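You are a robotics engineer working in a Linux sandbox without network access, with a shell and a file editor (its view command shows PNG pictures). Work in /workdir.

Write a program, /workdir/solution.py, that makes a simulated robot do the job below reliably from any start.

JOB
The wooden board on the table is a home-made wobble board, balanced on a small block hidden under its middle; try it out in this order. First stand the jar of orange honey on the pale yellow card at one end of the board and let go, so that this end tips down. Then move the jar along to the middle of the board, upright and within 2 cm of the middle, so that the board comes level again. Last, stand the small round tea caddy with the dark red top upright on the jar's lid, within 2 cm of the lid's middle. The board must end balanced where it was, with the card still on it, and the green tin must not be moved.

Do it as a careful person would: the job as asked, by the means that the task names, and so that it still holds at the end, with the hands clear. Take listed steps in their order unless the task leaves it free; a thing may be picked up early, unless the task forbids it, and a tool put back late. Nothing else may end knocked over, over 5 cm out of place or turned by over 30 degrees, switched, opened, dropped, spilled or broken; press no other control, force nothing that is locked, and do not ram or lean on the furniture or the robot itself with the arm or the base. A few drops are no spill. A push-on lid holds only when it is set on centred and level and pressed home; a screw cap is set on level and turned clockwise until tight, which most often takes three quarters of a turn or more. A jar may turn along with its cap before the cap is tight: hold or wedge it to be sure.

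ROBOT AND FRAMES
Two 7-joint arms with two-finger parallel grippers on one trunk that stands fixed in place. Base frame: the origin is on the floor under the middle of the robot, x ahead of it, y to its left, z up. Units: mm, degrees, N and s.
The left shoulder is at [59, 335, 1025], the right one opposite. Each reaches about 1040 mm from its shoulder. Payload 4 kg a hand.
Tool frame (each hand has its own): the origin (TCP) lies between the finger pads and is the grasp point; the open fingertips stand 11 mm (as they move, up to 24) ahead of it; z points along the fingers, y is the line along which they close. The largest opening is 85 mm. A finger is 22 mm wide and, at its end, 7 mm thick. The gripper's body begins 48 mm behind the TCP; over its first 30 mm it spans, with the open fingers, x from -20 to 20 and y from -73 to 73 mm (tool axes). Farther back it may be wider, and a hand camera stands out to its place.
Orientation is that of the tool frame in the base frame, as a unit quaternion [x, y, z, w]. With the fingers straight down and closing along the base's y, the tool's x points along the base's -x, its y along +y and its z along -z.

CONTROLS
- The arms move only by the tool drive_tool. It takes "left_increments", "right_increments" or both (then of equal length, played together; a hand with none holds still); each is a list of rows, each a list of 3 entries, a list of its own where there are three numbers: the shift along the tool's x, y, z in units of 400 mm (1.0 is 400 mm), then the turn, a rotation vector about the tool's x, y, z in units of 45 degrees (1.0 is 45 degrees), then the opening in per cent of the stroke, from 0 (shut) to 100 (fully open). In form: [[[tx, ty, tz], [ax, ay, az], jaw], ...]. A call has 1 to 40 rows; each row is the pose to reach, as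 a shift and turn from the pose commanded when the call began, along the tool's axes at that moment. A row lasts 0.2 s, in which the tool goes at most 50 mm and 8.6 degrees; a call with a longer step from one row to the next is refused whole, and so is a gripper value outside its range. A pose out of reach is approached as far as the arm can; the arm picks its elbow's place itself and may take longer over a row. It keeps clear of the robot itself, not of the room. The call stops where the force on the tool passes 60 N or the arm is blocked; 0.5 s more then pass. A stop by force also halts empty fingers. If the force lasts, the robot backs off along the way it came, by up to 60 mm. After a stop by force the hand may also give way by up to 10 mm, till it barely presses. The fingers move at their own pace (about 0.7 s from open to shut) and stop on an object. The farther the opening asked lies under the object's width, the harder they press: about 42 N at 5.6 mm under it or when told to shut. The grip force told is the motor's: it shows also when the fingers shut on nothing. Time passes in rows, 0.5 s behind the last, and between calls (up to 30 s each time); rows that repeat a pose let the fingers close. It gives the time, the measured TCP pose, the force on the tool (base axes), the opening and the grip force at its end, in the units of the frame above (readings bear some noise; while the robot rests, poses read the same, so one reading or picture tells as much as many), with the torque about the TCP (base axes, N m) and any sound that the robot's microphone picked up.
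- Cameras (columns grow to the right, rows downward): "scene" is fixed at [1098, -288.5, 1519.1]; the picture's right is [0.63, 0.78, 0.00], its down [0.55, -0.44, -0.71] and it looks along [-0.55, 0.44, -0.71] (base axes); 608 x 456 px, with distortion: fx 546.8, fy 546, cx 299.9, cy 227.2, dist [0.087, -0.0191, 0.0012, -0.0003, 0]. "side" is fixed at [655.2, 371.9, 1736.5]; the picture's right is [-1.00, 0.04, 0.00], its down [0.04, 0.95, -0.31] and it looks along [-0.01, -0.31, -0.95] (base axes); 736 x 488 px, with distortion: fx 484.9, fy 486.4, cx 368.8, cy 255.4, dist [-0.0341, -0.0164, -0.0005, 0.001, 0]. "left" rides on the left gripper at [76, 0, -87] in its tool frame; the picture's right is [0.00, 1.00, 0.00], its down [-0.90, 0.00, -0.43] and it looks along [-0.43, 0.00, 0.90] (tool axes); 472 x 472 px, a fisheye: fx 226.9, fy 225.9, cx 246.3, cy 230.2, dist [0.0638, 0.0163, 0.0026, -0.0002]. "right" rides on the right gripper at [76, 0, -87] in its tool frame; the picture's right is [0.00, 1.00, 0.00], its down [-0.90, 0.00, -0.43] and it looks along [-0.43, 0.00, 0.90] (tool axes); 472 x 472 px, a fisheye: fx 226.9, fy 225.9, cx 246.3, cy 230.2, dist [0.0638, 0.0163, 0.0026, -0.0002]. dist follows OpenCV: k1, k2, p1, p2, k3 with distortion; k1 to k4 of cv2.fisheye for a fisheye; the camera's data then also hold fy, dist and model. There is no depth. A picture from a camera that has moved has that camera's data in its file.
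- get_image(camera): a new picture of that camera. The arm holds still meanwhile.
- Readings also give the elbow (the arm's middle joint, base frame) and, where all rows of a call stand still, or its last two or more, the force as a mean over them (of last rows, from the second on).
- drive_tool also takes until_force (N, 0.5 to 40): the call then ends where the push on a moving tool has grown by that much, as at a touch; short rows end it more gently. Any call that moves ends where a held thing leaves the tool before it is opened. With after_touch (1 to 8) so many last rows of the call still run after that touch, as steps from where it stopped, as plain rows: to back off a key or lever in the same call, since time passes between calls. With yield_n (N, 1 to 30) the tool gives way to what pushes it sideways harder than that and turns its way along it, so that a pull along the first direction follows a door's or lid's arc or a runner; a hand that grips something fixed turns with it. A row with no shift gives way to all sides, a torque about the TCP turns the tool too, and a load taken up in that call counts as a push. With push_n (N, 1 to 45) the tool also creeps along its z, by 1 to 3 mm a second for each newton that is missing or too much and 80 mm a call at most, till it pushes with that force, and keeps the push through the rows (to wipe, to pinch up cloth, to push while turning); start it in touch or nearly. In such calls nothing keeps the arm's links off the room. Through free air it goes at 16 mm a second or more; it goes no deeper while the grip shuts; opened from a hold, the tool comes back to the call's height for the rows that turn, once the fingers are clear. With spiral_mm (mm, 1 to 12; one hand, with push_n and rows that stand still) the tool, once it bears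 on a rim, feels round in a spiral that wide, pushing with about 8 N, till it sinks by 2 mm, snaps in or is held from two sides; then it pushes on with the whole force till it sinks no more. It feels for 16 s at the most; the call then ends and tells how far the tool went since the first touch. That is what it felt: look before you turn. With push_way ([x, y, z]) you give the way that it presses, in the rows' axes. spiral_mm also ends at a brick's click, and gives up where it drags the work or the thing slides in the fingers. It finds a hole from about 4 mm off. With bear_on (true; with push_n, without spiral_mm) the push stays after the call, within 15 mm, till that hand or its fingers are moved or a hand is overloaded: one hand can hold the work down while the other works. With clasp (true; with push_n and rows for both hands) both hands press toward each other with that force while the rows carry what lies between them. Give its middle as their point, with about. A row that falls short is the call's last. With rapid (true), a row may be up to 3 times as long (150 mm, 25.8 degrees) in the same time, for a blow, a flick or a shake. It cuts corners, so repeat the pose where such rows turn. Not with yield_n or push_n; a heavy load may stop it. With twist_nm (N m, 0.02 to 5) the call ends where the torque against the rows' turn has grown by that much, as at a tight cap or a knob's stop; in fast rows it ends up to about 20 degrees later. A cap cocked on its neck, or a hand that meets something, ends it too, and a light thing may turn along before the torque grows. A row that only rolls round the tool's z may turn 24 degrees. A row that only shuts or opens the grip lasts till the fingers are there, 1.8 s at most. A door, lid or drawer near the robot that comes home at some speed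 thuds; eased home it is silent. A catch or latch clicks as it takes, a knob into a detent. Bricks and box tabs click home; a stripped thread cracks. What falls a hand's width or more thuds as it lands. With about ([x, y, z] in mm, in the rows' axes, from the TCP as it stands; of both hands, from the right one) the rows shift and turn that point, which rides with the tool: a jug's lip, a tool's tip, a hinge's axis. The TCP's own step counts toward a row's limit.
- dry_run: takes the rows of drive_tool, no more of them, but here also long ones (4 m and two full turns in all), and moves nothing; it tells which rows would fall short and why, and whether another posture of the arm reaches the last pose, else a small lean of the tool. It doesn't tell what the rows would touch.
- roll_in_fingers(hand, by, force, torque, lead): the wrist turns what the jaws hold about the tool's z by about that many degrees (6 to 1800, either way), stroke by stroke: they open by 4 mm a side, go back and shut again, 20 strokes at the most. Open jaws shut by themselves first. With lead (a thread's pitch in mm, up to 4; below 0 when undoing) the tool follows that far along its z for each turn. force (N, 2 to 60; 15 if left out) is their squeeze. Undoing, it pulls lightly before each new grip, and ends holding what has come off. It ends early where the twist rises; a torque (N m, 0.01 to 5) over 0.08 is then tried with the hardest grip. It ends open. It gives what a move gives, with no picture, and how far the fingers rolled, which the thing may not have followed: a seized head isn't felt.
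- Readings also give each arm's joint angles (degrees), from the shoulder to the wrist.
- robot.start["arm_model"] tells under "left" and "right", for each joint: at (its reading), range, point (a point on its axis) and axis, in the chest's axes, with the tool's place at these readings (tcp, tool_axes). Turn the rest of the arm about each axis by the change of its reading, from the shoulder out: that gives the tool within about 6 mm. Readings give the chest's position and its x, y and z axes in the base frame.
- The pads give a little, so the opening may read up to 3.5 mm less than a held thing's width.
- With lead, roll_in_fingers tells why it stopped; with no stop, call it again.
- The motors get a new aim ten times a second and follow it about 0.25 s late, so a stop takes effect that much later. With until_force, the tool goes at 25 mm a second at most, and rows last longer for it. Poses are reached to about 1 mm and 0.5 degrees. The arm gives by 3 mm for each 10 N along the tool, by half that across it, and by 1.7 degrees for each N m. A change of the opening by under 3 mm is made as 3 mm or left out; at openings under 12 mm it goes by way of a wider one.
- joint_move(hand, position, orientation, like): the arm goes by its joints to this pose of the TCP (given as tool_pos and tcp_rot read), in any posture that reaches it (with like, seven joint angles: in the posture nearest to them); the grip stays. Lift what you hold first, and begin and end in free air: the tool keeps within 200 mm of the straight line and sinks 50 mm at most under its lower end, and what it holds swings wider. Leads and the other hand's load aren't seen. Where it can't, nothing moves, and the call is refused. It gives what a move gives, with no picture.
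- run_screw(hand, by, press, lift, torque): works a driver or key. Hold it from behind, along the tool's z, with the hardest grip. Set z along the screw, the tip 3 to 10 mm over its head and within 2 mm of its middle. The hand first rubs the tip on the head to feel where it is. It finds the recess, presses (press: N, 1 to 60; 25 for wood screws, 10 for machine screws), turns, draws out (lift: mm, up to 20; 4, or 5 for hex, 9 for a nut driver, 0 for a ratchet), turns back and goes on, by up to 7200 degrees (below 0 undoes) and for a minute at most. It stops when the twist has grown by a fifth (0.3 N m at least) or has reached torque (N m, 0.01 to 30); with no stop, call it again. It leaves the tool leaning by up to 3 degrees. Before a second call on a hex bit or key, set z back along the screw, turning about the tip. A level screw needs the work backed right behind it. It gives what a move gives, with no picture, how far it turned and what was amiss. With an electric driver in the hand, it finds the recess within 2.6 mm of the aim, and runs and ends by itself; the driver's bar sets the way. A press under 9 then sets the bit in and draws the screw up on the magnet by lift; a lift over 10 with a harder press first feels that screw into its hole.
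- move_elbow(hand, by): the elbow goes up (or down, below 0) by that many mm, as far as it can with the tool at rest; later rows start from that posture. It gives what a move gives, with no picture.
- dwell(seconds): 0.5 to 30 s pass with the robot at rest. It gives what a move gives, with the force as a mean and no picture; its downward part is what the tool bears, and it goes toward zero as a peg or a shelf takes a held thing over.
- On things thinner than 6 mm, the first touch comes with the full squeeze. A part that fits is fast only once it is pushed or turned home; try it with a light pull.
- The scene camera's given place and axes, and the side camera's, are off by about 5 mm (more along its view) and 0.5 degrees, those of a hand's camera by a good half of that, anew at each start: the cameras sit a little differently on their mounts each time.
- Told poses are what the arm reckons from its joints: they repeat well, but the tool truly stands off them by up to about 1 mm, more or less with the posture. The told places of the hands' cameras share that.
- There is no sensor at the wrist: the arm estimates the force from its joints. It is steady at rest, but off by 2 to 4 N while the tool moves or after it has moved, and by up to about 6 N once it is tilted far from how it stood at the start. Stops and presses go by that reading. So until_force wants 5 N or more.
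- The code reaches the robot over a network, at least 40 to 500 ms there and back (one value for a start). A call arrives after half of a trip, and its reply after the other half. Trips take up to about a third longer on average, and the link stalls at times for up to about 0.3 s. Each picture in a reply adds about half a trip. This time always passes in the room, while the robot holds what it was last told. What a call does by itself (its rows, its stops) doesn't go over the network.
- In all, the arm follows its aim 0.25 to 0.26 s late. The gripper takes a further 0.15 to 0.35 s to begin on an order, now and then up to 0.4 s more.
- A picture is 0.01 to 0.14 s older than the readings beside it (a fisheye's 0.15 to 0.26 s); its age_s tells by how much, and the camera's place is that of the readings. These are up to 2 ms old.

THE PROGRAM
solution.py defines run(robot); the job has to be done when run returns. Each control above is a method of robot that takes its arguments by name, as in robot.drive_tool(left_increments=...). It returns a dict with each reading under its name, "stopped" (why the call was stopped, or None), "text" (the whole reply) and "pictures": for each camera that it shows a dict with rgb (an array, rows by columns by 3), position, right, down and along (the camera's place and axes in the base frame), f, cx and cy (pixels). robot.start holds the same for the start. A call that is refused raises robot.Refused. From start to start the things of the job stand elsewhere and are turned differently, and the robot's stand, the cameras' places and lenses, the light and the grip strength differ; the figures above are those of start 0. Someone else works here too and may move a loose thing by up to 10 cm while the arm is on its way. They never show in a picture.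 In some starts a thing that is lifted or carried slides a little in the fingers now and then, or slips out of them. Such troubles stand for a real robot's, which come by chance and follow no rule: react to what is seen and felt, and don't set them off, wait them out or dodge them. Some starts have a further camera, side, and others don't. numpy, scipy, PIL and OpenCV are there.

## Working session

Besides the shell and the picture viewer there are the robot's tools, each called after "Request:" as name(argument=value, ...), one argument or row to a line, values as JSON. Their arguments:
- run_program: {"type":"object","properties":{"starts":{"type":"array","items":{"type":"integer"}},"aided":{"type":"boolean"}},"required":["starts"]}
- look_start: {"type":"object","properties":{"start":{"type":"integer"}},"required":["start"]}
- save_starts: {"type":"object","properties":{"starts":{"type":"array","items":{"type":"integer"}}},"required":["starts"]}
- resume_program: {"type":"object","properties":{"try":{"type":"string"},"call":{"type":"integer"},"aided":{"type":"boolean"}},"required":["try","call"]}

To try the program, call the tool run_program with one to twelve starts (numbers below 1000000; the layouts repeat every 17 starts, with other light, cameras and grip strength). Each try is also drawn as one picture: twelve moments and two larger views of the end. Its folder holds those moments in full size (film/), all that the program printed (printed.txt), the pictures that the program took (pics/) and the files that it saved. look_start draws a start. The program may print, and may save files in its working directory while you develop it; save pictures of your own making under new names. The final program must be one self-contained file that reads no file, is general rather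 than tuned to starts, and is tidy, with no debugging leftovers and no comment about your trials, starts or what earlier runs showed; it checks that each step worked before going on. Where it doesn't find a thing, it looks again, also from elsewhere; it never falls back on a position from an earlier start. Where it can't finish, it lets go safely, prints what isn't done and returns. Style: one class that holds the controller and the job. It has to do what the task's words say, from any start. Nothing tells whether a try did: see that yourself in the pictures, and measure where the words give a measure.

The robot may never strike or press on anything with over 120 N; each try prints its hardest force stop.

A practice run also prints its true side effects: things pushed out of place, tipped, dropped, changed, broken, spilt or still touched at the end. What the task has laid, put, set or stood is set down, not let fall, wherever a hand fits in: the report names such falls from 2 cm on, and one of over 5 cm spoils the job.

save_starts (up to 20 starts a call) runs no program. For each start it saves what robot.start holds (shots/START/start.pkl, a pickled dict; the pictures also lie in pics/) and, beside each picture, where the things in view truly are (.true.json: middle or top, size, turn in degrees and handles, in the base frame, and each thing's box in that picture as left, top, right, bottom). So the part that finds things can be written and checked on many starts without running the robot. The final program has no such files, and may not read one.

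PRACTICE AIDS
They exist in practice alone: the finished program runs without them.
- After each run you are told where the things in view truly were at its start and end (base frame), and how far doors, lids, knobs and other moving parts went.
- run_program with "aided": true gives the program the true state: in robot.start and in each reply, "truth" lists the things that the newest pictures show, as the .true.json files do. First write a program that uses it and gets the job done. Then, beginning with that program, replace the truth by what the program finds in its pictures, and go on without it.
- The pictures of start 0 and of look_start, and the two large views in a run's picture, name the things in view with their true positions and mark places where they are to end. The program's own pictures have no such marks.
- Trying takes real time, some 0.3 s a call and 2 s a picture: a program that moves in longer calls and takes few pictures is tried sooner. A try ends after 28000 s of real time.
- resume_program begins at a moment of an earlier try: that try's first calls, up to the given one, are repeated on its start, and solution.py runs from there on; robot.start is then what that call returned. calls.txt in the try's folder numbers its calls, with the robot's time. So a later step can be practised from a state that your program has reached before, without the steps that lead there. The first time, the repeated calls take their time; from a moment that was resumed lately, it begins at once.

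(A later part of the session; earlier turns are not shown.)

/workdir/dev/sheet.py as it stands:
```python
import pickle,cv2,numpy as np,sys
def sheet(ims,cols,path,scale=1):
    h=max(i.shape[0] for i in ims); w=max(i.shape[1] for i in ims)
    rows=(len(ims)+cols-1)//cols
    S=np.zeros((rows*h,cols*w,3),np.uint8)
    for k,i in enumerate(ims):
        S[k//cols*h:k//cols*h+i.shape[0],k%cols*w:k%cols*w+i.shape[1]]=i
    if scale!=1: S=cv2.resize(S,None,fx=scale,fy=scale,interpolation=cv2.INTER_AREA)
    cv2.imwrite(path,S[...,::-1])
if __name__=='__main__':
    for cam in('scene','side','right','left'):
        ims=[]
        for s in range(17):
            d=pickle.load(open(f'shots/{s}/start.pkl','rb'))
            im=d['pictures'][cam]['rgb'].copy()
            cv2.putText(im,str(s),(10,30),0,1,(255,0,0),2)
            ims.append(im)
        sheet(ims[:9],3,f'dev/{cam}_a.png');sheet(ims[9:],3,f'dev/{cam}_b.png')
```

View /workdir/dev/scene_a.png

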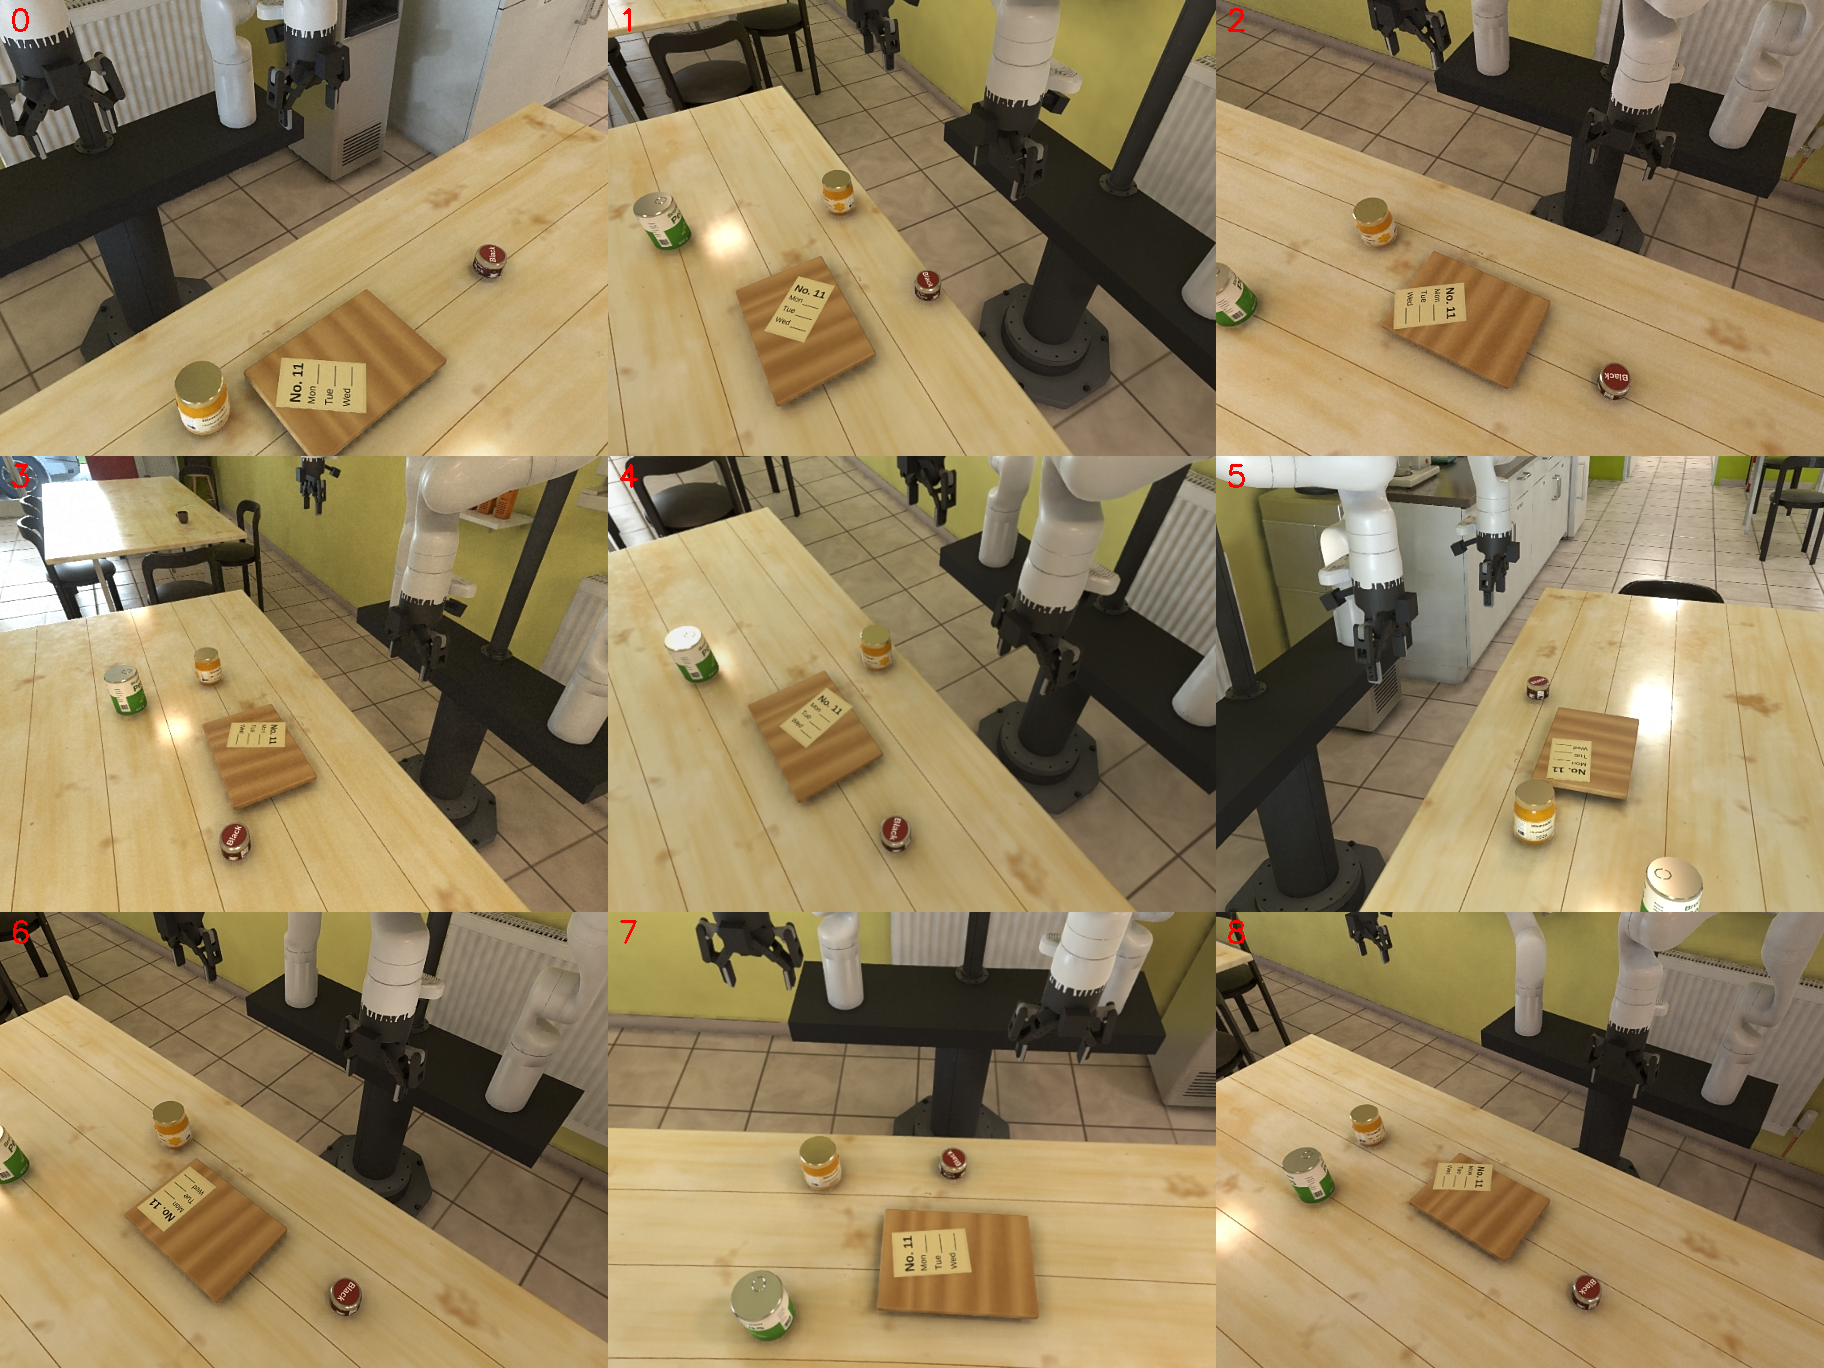

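View /workdir/dev/scene_b.png

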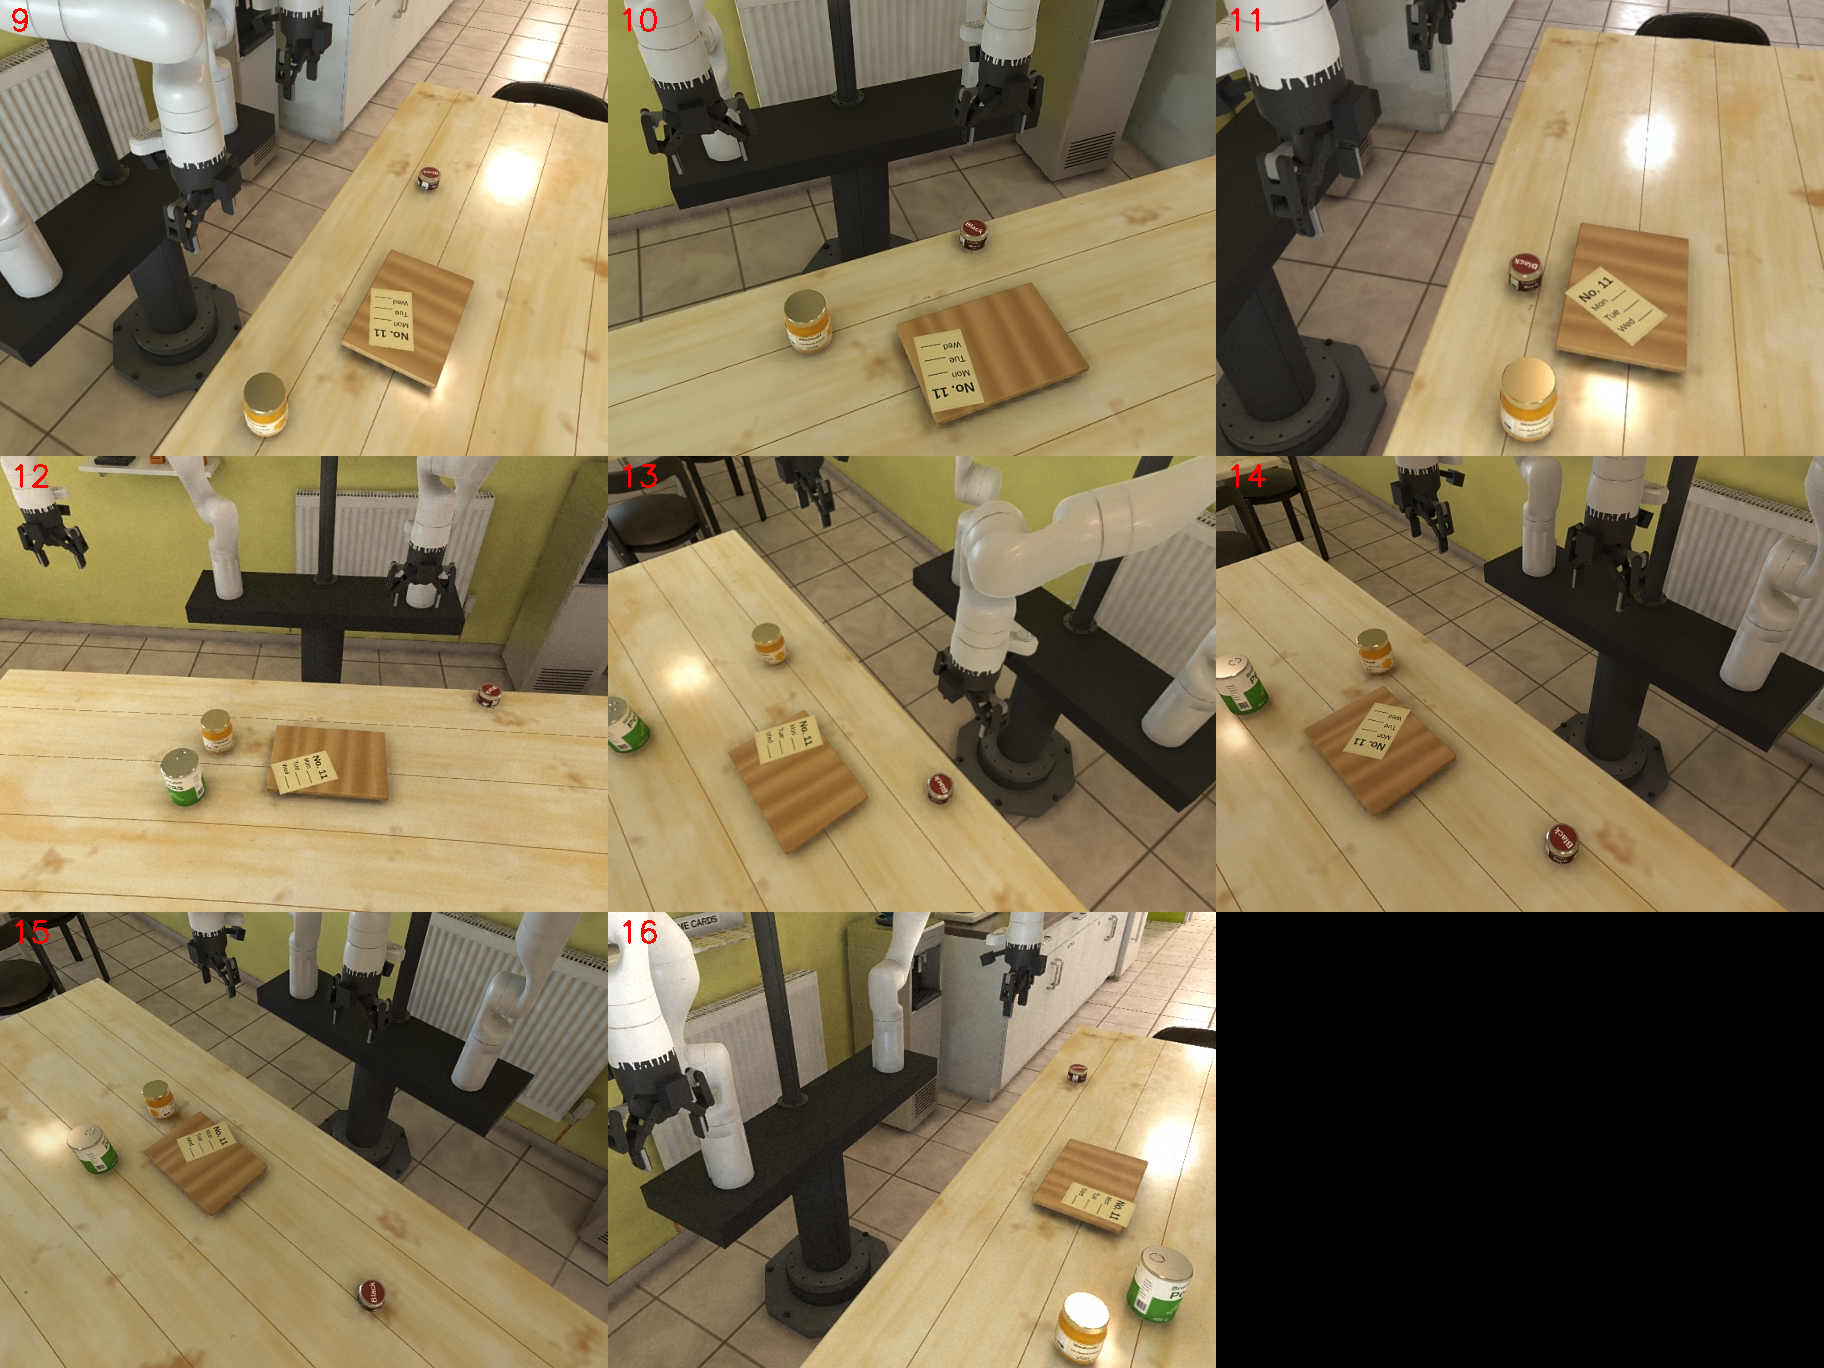

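View /workdir/dev/side_a.png

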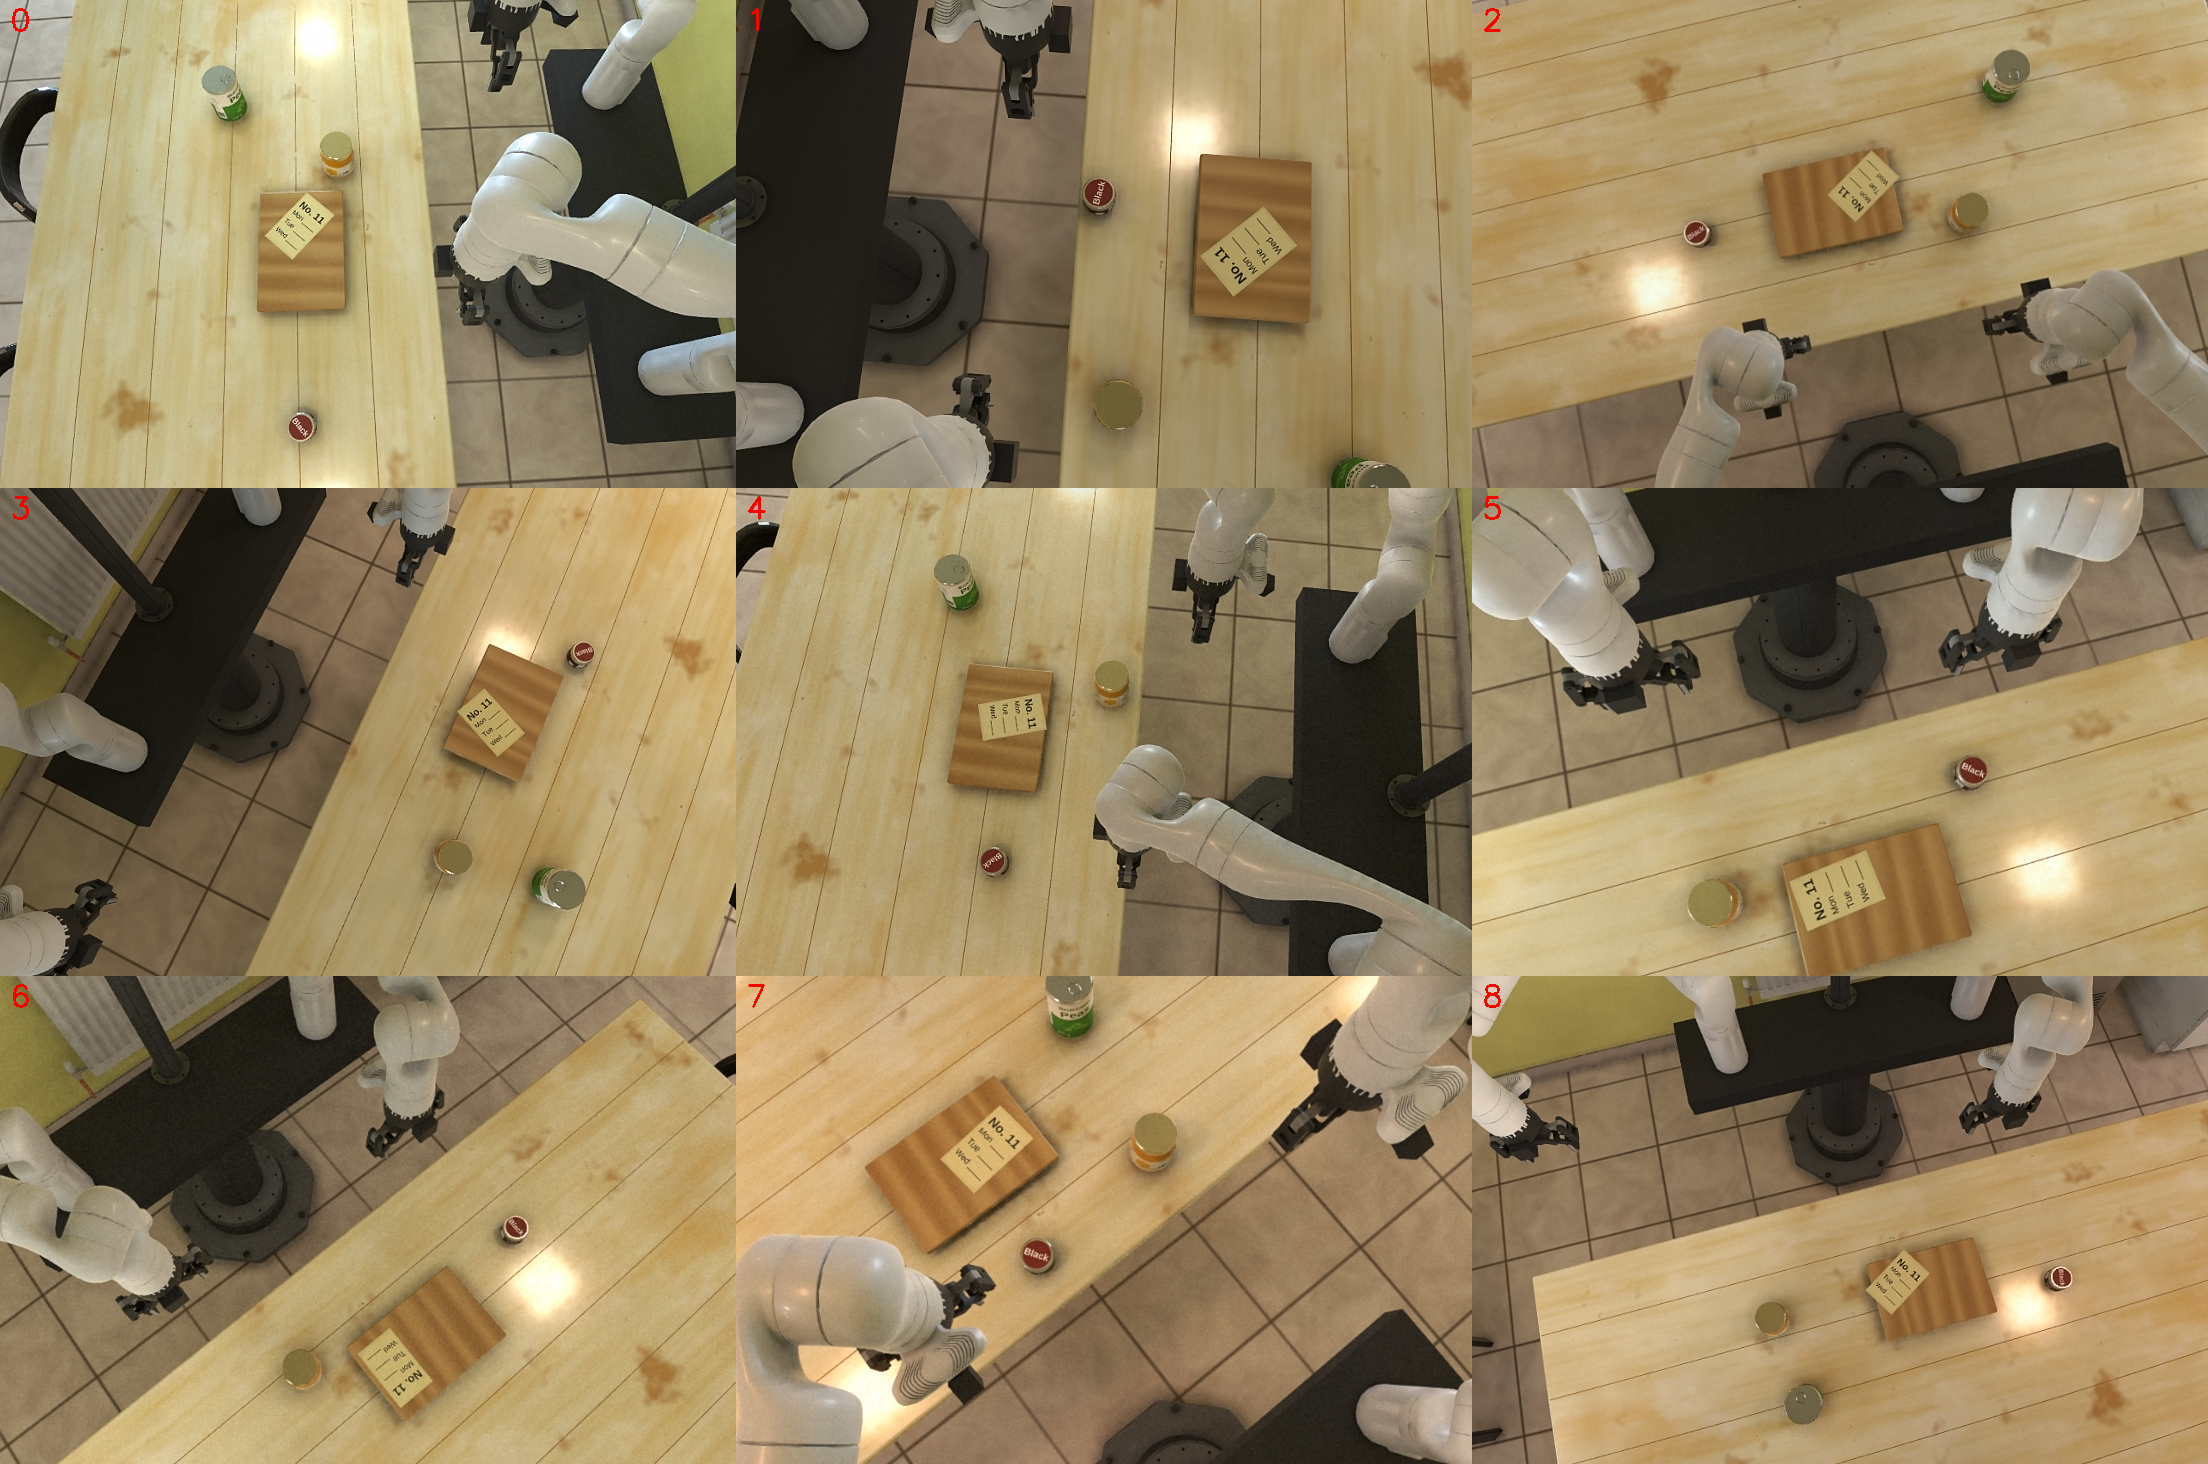

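```bash
cd /workdir; python3 -c "
import pickle,cv2,numpy as np,sys
sys.path.insert(0,'dev')
from sheet import sheet
def crop(s,c,x0,y0,w,h,k):
    im=pickle.load(open(f'shots/{s}/start.pkl','rb'))['pictures'][c]['rgb'][y0:y0+h,x0:x0+w]
    return cv2.resize(im,None,fx=k,fy=k,interpolation=cv2.INTER_CUBIC)
sheet([crop(5,'scene',70,60,160,190,3),crop(1,'side',170,0,190,140,3),crop(10,'scene',150,270,100,100,5),crop(11,'scene',260,230,100,100,5),crop(11,'scene',260,350,100,100,5),crop(16,'scene',430,320,170,136,3)],3,'dev/t.png')
"
cat > solution.py <<'E'
import numpy as np
from scipy.spatial.transform import Rotation as Rot, Slerp
def frame(az,tilt):
    a,t=np.radians([az,tilt])
    h=np.array([np.cos(a),np.sin(a),0]); up=np.array([0,0,1.])
    z=h*np.sin(t)-up*np.cos(t); x=h*np.cos(t)+up*np.sin(t)
    return Rot.from_matrix(np.c_[x,np.cross(z,x),z])
class C:
    def __init__(s,robot): s.r=robot; s.st=robot.start
    def pose(s,h): return np.array(s.st[h+'_tool_pos']),Rot.from_quat(s.st[h+'_tcp_rot'])
    def rows(s,h,ways,jaw,step=35,turn=7.5):
        p0,R0=s.pose(h); p,R=p0,R0; rows=[]
        for q,Q in ways:
            q=np.array(q,float); rv=(R.inv()*Q).as_rotvec()
            n=max(1,int(np.ceil(max(np.linalg.norm(q-p)/step,np.degrees(np.linalg.norm(rv))/turn))))
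            for k in range(1,n+1):
                pp=p+(q-p)*k/n; RR=R*Rot.from_rotvec(rv*k/n)
                rows.append([(R0.inv().apply(pp-p0)/400).tolist(),((R0.inv()*RR).as_rotvec(degrees=True)/45).tolist(),jaw])
            p,R=q,Q
        return rows
    def go(s,h,ways,jaw=100,**k):
        s.st=s.r.drive_tool(**{h+'_increments':s.rows(h,ways,jaw)},**k)
        print(h,'->',ways[-1][0],s.st['stopped'],s.st['clock'],s.st[h+'_tool_pos'],s.st[h+'_joint angles'],s.st[h+'_elbow'],s.st[h+'_force'],list(s.st.get('pictures',{})))
def run(robot):
    c=C(robot)
    print(robot.start.get('truth'))
    p,R=c.pose('right')
    c.go('right',[(p,R*Rot.from_rotvec([0,0,90],degrees=True))])
    print(c.st['text']); print(c.st.keys())
    c.go('right',[([650,-200,1000],frame(10,35))])
    r=robot.get_image(camera='right'); print(r['text'],r.keys())
    p,R=c.pose('left')
    c.go('left',[(p+[0,100,0],R*Rot.from_rotvec([0,0,-90],degrees=True))])
    c.go('left',[([650,300,1000],frame(0,35))])
    robot.get_image(camera='left')
    d=robot.dry_run(right_increments=c.rows('right',[([780,100,900],frame(30,35))],100)); print(d)
    d=robot.dry_run(right_increments=c.rows('right',[([780,100,900],frame(30,5))],100)); print(d)
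    c.go('right',[([700,-153,900],frame(15,35))])
    robot.get_image(camera='right')
    c.go('right',[([760,30,950],frame(25,35))])
    robot.get_image(camera='right')
    robot.get_image(camera='scene')
    robot.get_image(camera='side')
    c.go('left',[([779,402,830],frame(5,35))])
    robot.get_image(camera='left')
E
```

```text
(no output)
```

View /workdir/dev/t.png

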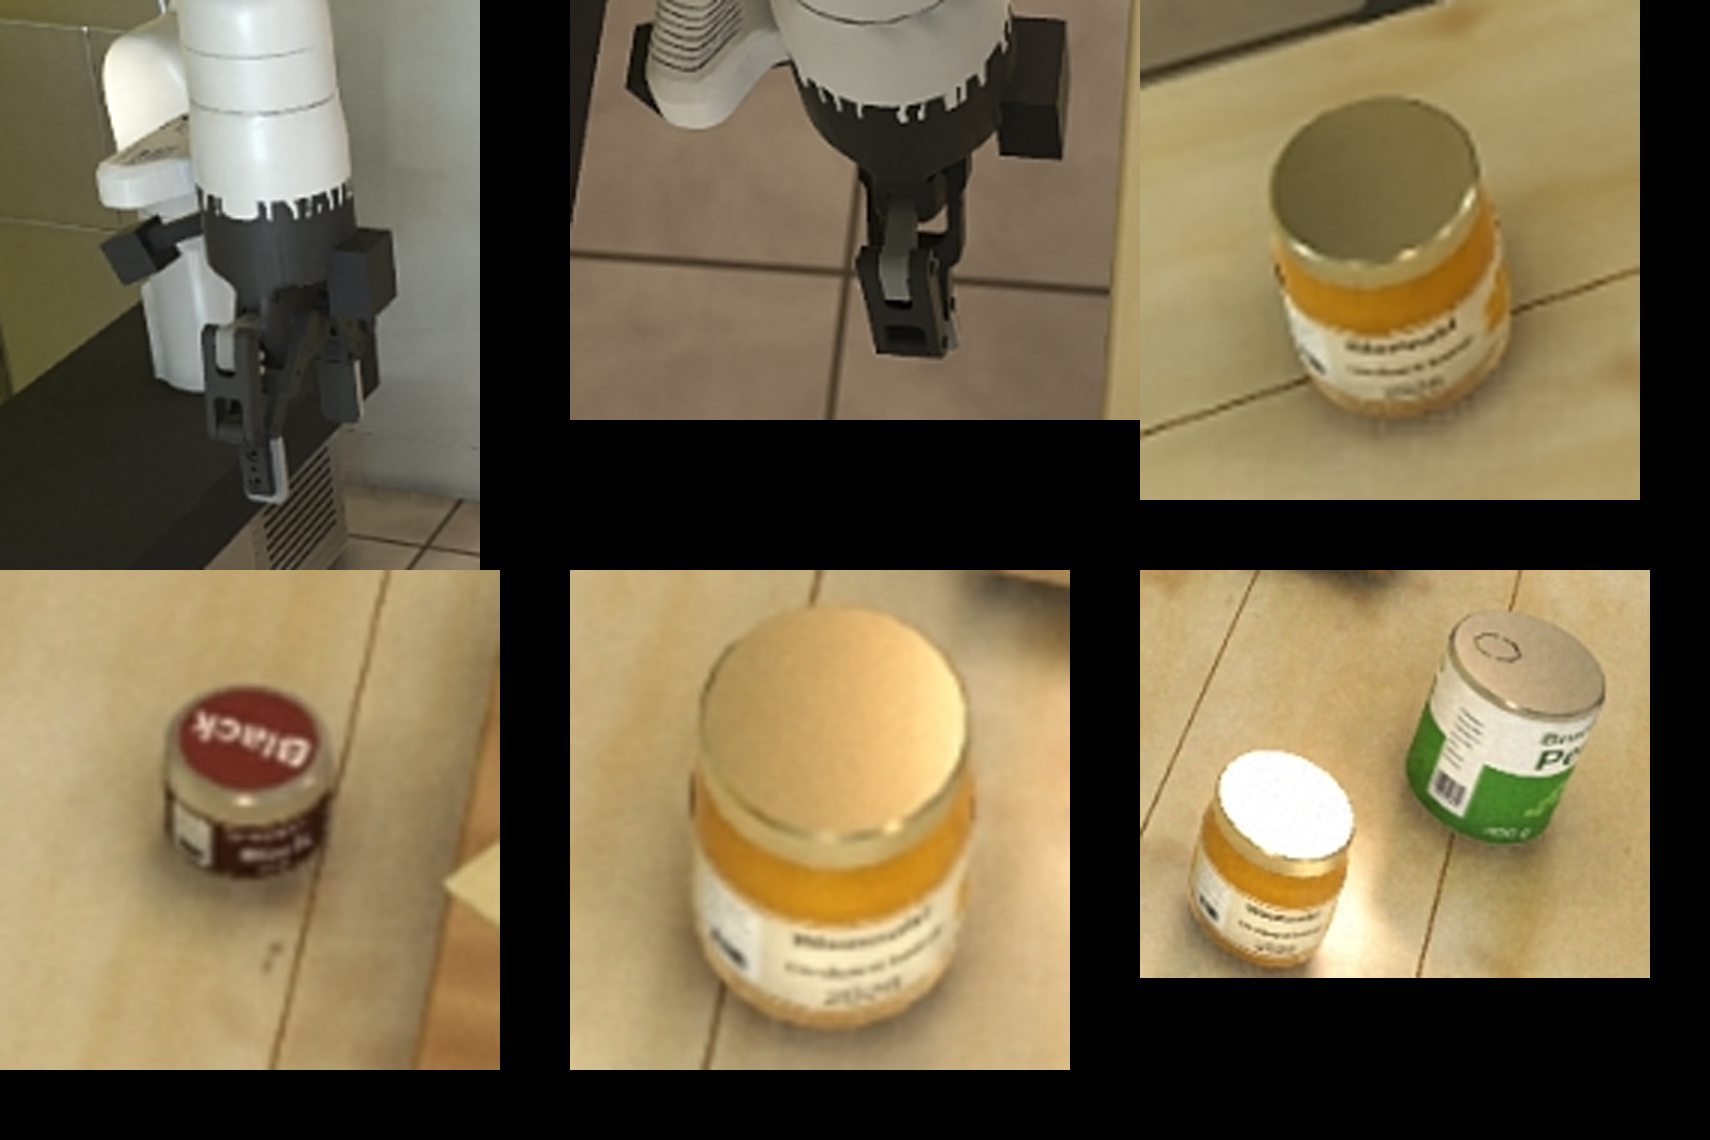

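Request:
run_program(
  starts=[0],
  aided=true,
)

```text
start 0: the program ran to its end; ended at 18 s after 16 calls; force stops 0; side effects: none; picture: runs/002_start0/film.png
truly, at the start (base frame, mm): sealed jar of orchard honey middle [700.0, -153.0, 795.0], turned -130.0 degrees; time card 11 middle [783.0, 0.0, 778.0], turned 137.0 degrees; bread board middle [780.0, 50.0, 771.0], turned 180.0 degrees; caddy of black tea middle [779.0, 402.0, 770.0], turned 130.0 degrees
truly, at the end (base frame, mm): sealed jar of orchard honey middle [700.0, -153.0, 795.0], turned -130.0 degrees; time card 11 middle [783.0, 0.0, 778.0], turned 137.0 degrees; bread board middle [780.0, 50.0, 771.0], turned 180.0 degrees; caddy of black tea middle [779.0, 402.0, 770.0], turned 130.0 degrees; tin of peas middle [950.0, -312.0, 805.0], turned 180.0 degrees
: '', 'truth': [{'name': 'sealed jar of orchard honey', 'centre': [700.0, -153.0, 795.0], 'size': [70.0, 67.0, 90.0], 'yaw': -130.0, 'tilt': 0, 'foot_top_z': [750.0, 840.0]}, {'name': 'time card 11', 'centre': [783.0, 0.0, 778.0], 'size': [80.0, 130.0, 1.0], 'yaw': 137.0, 'tilt': 0, 'foot_top_z': [778.0, 779.0]}, {'name': 'bread board', 'centre': [780.0, 50.0, 771.0], 'size': [180.0, 260.0, 14.0], 'yaw': 180.0, 'tilt': 0, 'foot_top_z': [764.0, 778.0]}, {'name': 'caddy of black tea', 'centre': [779.0, 402.0, 770.0], 'size': [52.0, 52.0, 40.0], 'yaw': 130.0, 'tilt': 0, 'foot_top_z': [750.0, 790.0]}, {'name': 'tin of peas', 'centre': [950.0, -312.0, 805.0], 'size': [74.0, 74.0, 110.0], 'yaw': 180.0, 'tilt': 0, 'foot_top_z': [750.0, 860.0]}], 'pictures': {}}
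{'stopped': None, 'text': 'right hand would fall short: row 8, 9, 10 (row 8: joint 4 at its end (1 is at the shoulder); short by 16.0 mm and 2.0 degrees; no clear posture reaches the last pose from here; it does with the tool turned by [15.0, -26.0, 0.0] degrees about the base axes)', 'right hand would fall short': 'row 8, 9, 10 (row 8: joint 4 at its end (1 is at the shoulder); short by 16.0 mm and 2.0 degrees; no clear posture reaches the last pose from here; it does with the tool turned by [15.0, -26.0, 0.0] degrees about the base axes)', 'truth': [{'name': 'sealed jar of orchard honey', 'centre': [700.0, -153.0, 795.0], 'size': [70.0, 67.0, 90.0], 'yaw': -130.0, 'tilt': 0, 'foot_top_z': [750.0, 840.0]}, {'name': 'time card 11', 'centre': [783.0, 0.0, 778.0], 'size': [80.0, 130.0, 1.0], 'yaw': 137.0, 'tilt': 0, 'foot_top_z': [778.0, 779.0]}, {'name': 'bread board', 'centre': [780.0, 50.0, 771.0], 'size': [180.0, 260.0, 14.0], 'yaw': 180.0, 'tilt': 0, 'foot_top_z': [764.0, 778.0]}, {'name': 'caddy of black tea', 'centre': [779.0, 402.0, 770.0], 'size': [52.0, 52.0, 40.0], 'yaw': 130.0, 'tilt': 0, 'foot_top_z': [750.0, 790.0]}, {'name': 'tin of peas', 'centre': [950.0, -312.0, 805.0], 'size': [74.0, 74.0, 110.0], 'yaw': 180.0, 'tilt': 0, 'foot_top_z': [750.0, 860.0]}], 'pictures': {}}
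right -> [700, -153, 900] None 13.8 [700.0, -152.6, 898.9] [16.3, 36.8, 1.3, 94.9, -2.5, 13.4, 1.8] [303.0, -264.9, 1361.9] [1.6, -0.3, -0.8] []
right -> [760, 30, 950] None 15.6 [759.6, 30.1, 950.4] [29.2, 47.9, 3.0, 61.2, -0.8, 36.0, -2.2] [335.0, -181.9, 1307.0] [1.7, 0.8, -0.4] []
left -> [779, 402, 830] None 18.1 [779.1, 403.4, 829.5] [-7.5, 49.2, -2.4, 84.5, 5.2, 11.4, -3.4] [375.0, 377.1, 1300.1] [-0.2, 2.0, -0.6] []
```

```bash
cd /workdir; ls -R runs/002_start0; cut -c1-400 runs/002_start0/printed.txt; cat runs/002_start0/calls.txt | cut -c1-200; python3 -c "
import cv2,glob,sys
sys.path.insert(0,'dev')
from sheet import sheet
sheet([cv2.imread(f)[...,::-1] for f in sorted(glob.glob('runs/002_start0/pics/*.png')) if '000_' not in f],3,'dev/t.png')"
```

```text
runs/002_start0:
calls.txt
film
film.png
pics
printed.txt
solution.py

runs/002_start0/film:
00_0s.png
01_0s.png
02_6s.png
03_6s.png
04_6s.png
05_12s.png
06_12s.png
07_16s.png
08_16s.png
09_16s.png
10_18s.png
11_18s.png

runs/002_start0/pics:
000_left.json
000_left.png
000_right.json
000_right.png
000_scene.json
000_scene.png
000_side.json
000_side.png
004_right.json
004_right.png
008_left.json
008_left.png
012_right.json
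012_right.png
014_right.json
014_right.png
015_scene.json
015_scene.png
016_side.json
016_side.png
018_left.json
018_left.png
[{'name': 'sealed jar of orchard honey', 'centre': [700.0, -153.0, 795.0], 'size': [70.0, 67.0, 90.0], 'yaw': -130.0, 'tilt': 0, 'foot_top_z': [750.0, 840.0]}, {'name': 'time card 11', 'centre': [783.0, 0.0, 778.0], 'size': [80.0, 130.0, 1.0], 'yaw': 137.0, 'tilt': 0, 'foot_top_z': [778.0, 779.0]}, {'name': 'bread board', 'centre': [780.0, 50.0, 771.0], 'size': [180.0, 260.0, 14.0], 'yaw': 180.0, 
right -> [ 436.7 -143.  1096.2] None 3.0 [436.4, -142.8, 1096.0] [14.5, 15.7, -16.5, 79.6, 4.7, 85.4, 59.1] [170.2, -307.0, 1430.2] [0.7, 1.1, -1.4] []
clock: 3.0
left_tool_pos: [506.9, 197.0, 1035.8]
left_tcp_rot: [0.0, 1.0, 0.0, 0.001]
left_force: [0.0, -0.5, -0.6]
left_ft_torque: [0.15, 0.02, 0.06]
left_gripper_width: 85.2
left_grip_force: 0.0
left_joint angles: [-14.4, 30.7, -52.1, 79.2, 24.0, 81.5, 142.9]
left_elbow: [262.1, 390.0, 1389.1]
right_tool_pos: [436.4, -142.8, 1096.0]
right_tcp_rot: [0.708, 0.706, 0.0, 0.002]
right_force: [0.7, 1.1, -1.4]
right_ft_torque: [-0.21, 0.16, -0.16]
right_gripper_width: 85.2
right_grip_force: 0.1
right_joint angles: [14.5, 15.7, -16.5, 79.6, 4.7, 85.4, 59.1]
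right_elbow: [170.2, -307.0, 1430.2]
right joints allow a turn about the tool's z of: [250.0, -160.0]
chest position: [-0.1, -0.0, 1024.7]
chest axes: [[1.0, 0.0, 0.0], [0.0, 1.0, 0.0], [0.0, 0.0, 1.0]]
dict_keys(['stopped', 'text', 'clock', 'left_tool_pos', 'left_tcp_rot', 'left_force', 'left_ft_torque', 'left_gripper_width', 'left_grip_force', 'left_joint angles', 'left_elbow', 'right_tool_pos', 'right_tcp_rot', 'right_force', 'right_ft_torque', 'right_gripper_width', 'right_grip_force', 'right_joint angles', 'right_elbow', "right joints allow a turn about the tool's z of", 'chest position', 'c
right -> [650, -200, 1000] None 6.1 [650.4, -198.4, 999.8] [17.1, 22.0, 5.4, 98.8, -2.0, 24.6, -1.2] [213.0, -288.9, 1415.1] [2.0, 1.0, 0.1] []
taken dict_keys(['stopped', 'text', 'taken', 'truth', 'pictures'])
left -> [ 506.8  297.1 1035.8] None 9.1 [506.9, 297.1, 1036.5] [-16.2, 22.7, -30.0, 83.2, 11.3, 77.1, 75.7] [211.1, 380.1, 1413.9] [1.5, -0.8, -0.1] []
left -> [650, 300, 1000] None 12.3 [650.3, 299.8, 999.9] [3.5, 20.5, -0.7, 101.2, 6.5, 23.7, -9.3] [207.1, 326.0, 1418.9] [0.0, 1.0, 1.1] []
{'stopped': None, 'text': 'every row is in reach', 'every row is in reach': '', 'truth': [{'name': 'sealed jar of orchard honey', 'centre': [700.0, -153.0, 795.0], 'size': [70.0, 67.0, 90.0], 'yaw': -130.0, 'tilt': 0, 'foot_top_z': [750.0, 840.0]}, {'name': 'time card 11', 'centre': [783.0, 0.0, 778.0], 'size': [80.0, 130.0, 1.0], 'yaw': 137.0, 'tilt': 0, 'foot_top_z': [778.0, 779.0]}, {'name': 'b
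{'stopped': None, 'text': 'right hand would fall short: row 8, 9, 10 (row 8: joint 4 at its end (1 is at the shoulder); short by 16.0 mm and 2.0 degrees; no clear posture reaches the last pose from here; it does with the tool turned by [15.0, -26.0, 0.0] degrees about the base axes)', 'right hand would fall short': 'row 8, 9, 10 (row 8: joint 4 at its end (1 is at the shoulder); short by 16.0 mm a
right -> [700, -153, 900] None 13.8 [700.0, -152.6, 898.9] [16.3, 36.8, 1.3, 94.9, -2.5, 13.4, 1.8] [303.0, -264.9, 1361.9] [1.6, -0.3, -0.8] []
right -> [760, 30, 950] None 15.6 [759.6, 30.1, 950.4] [29.2, 47.9, 3.0, 61.2, -0.8, 36.0, -2.2] [335.0, -181.9, 1307.0] [1.7, 0.8, -0.4] []
left -> [779, 402, 830] None 18.1 [779.1, 403.4, 829.5] [-7.5, 49.2, -2.4, 84.5, 5.2, 11.4, -3.4] [375.0, 377.1, 1300.1] [-0.2, 2.0, -0.6] []
1 3.0 s drive_tool
2 6.1 s drive_tool
3 6.1 s get_image
4 9.1 s drive_tool
5 12.3 s drive_tool
6 12.3 s get_image
7 12.4 s dry_run
8 12.4 s dry_run
9 13.8 s drive_tool
10 13.8 s get_image
11 15.6 s drive_tool
12 15.7 s get_image
13 15.9 s get_image
14 16.0 s get_image
15 18.1 s drive_tool
16 18.1 s get_image
```

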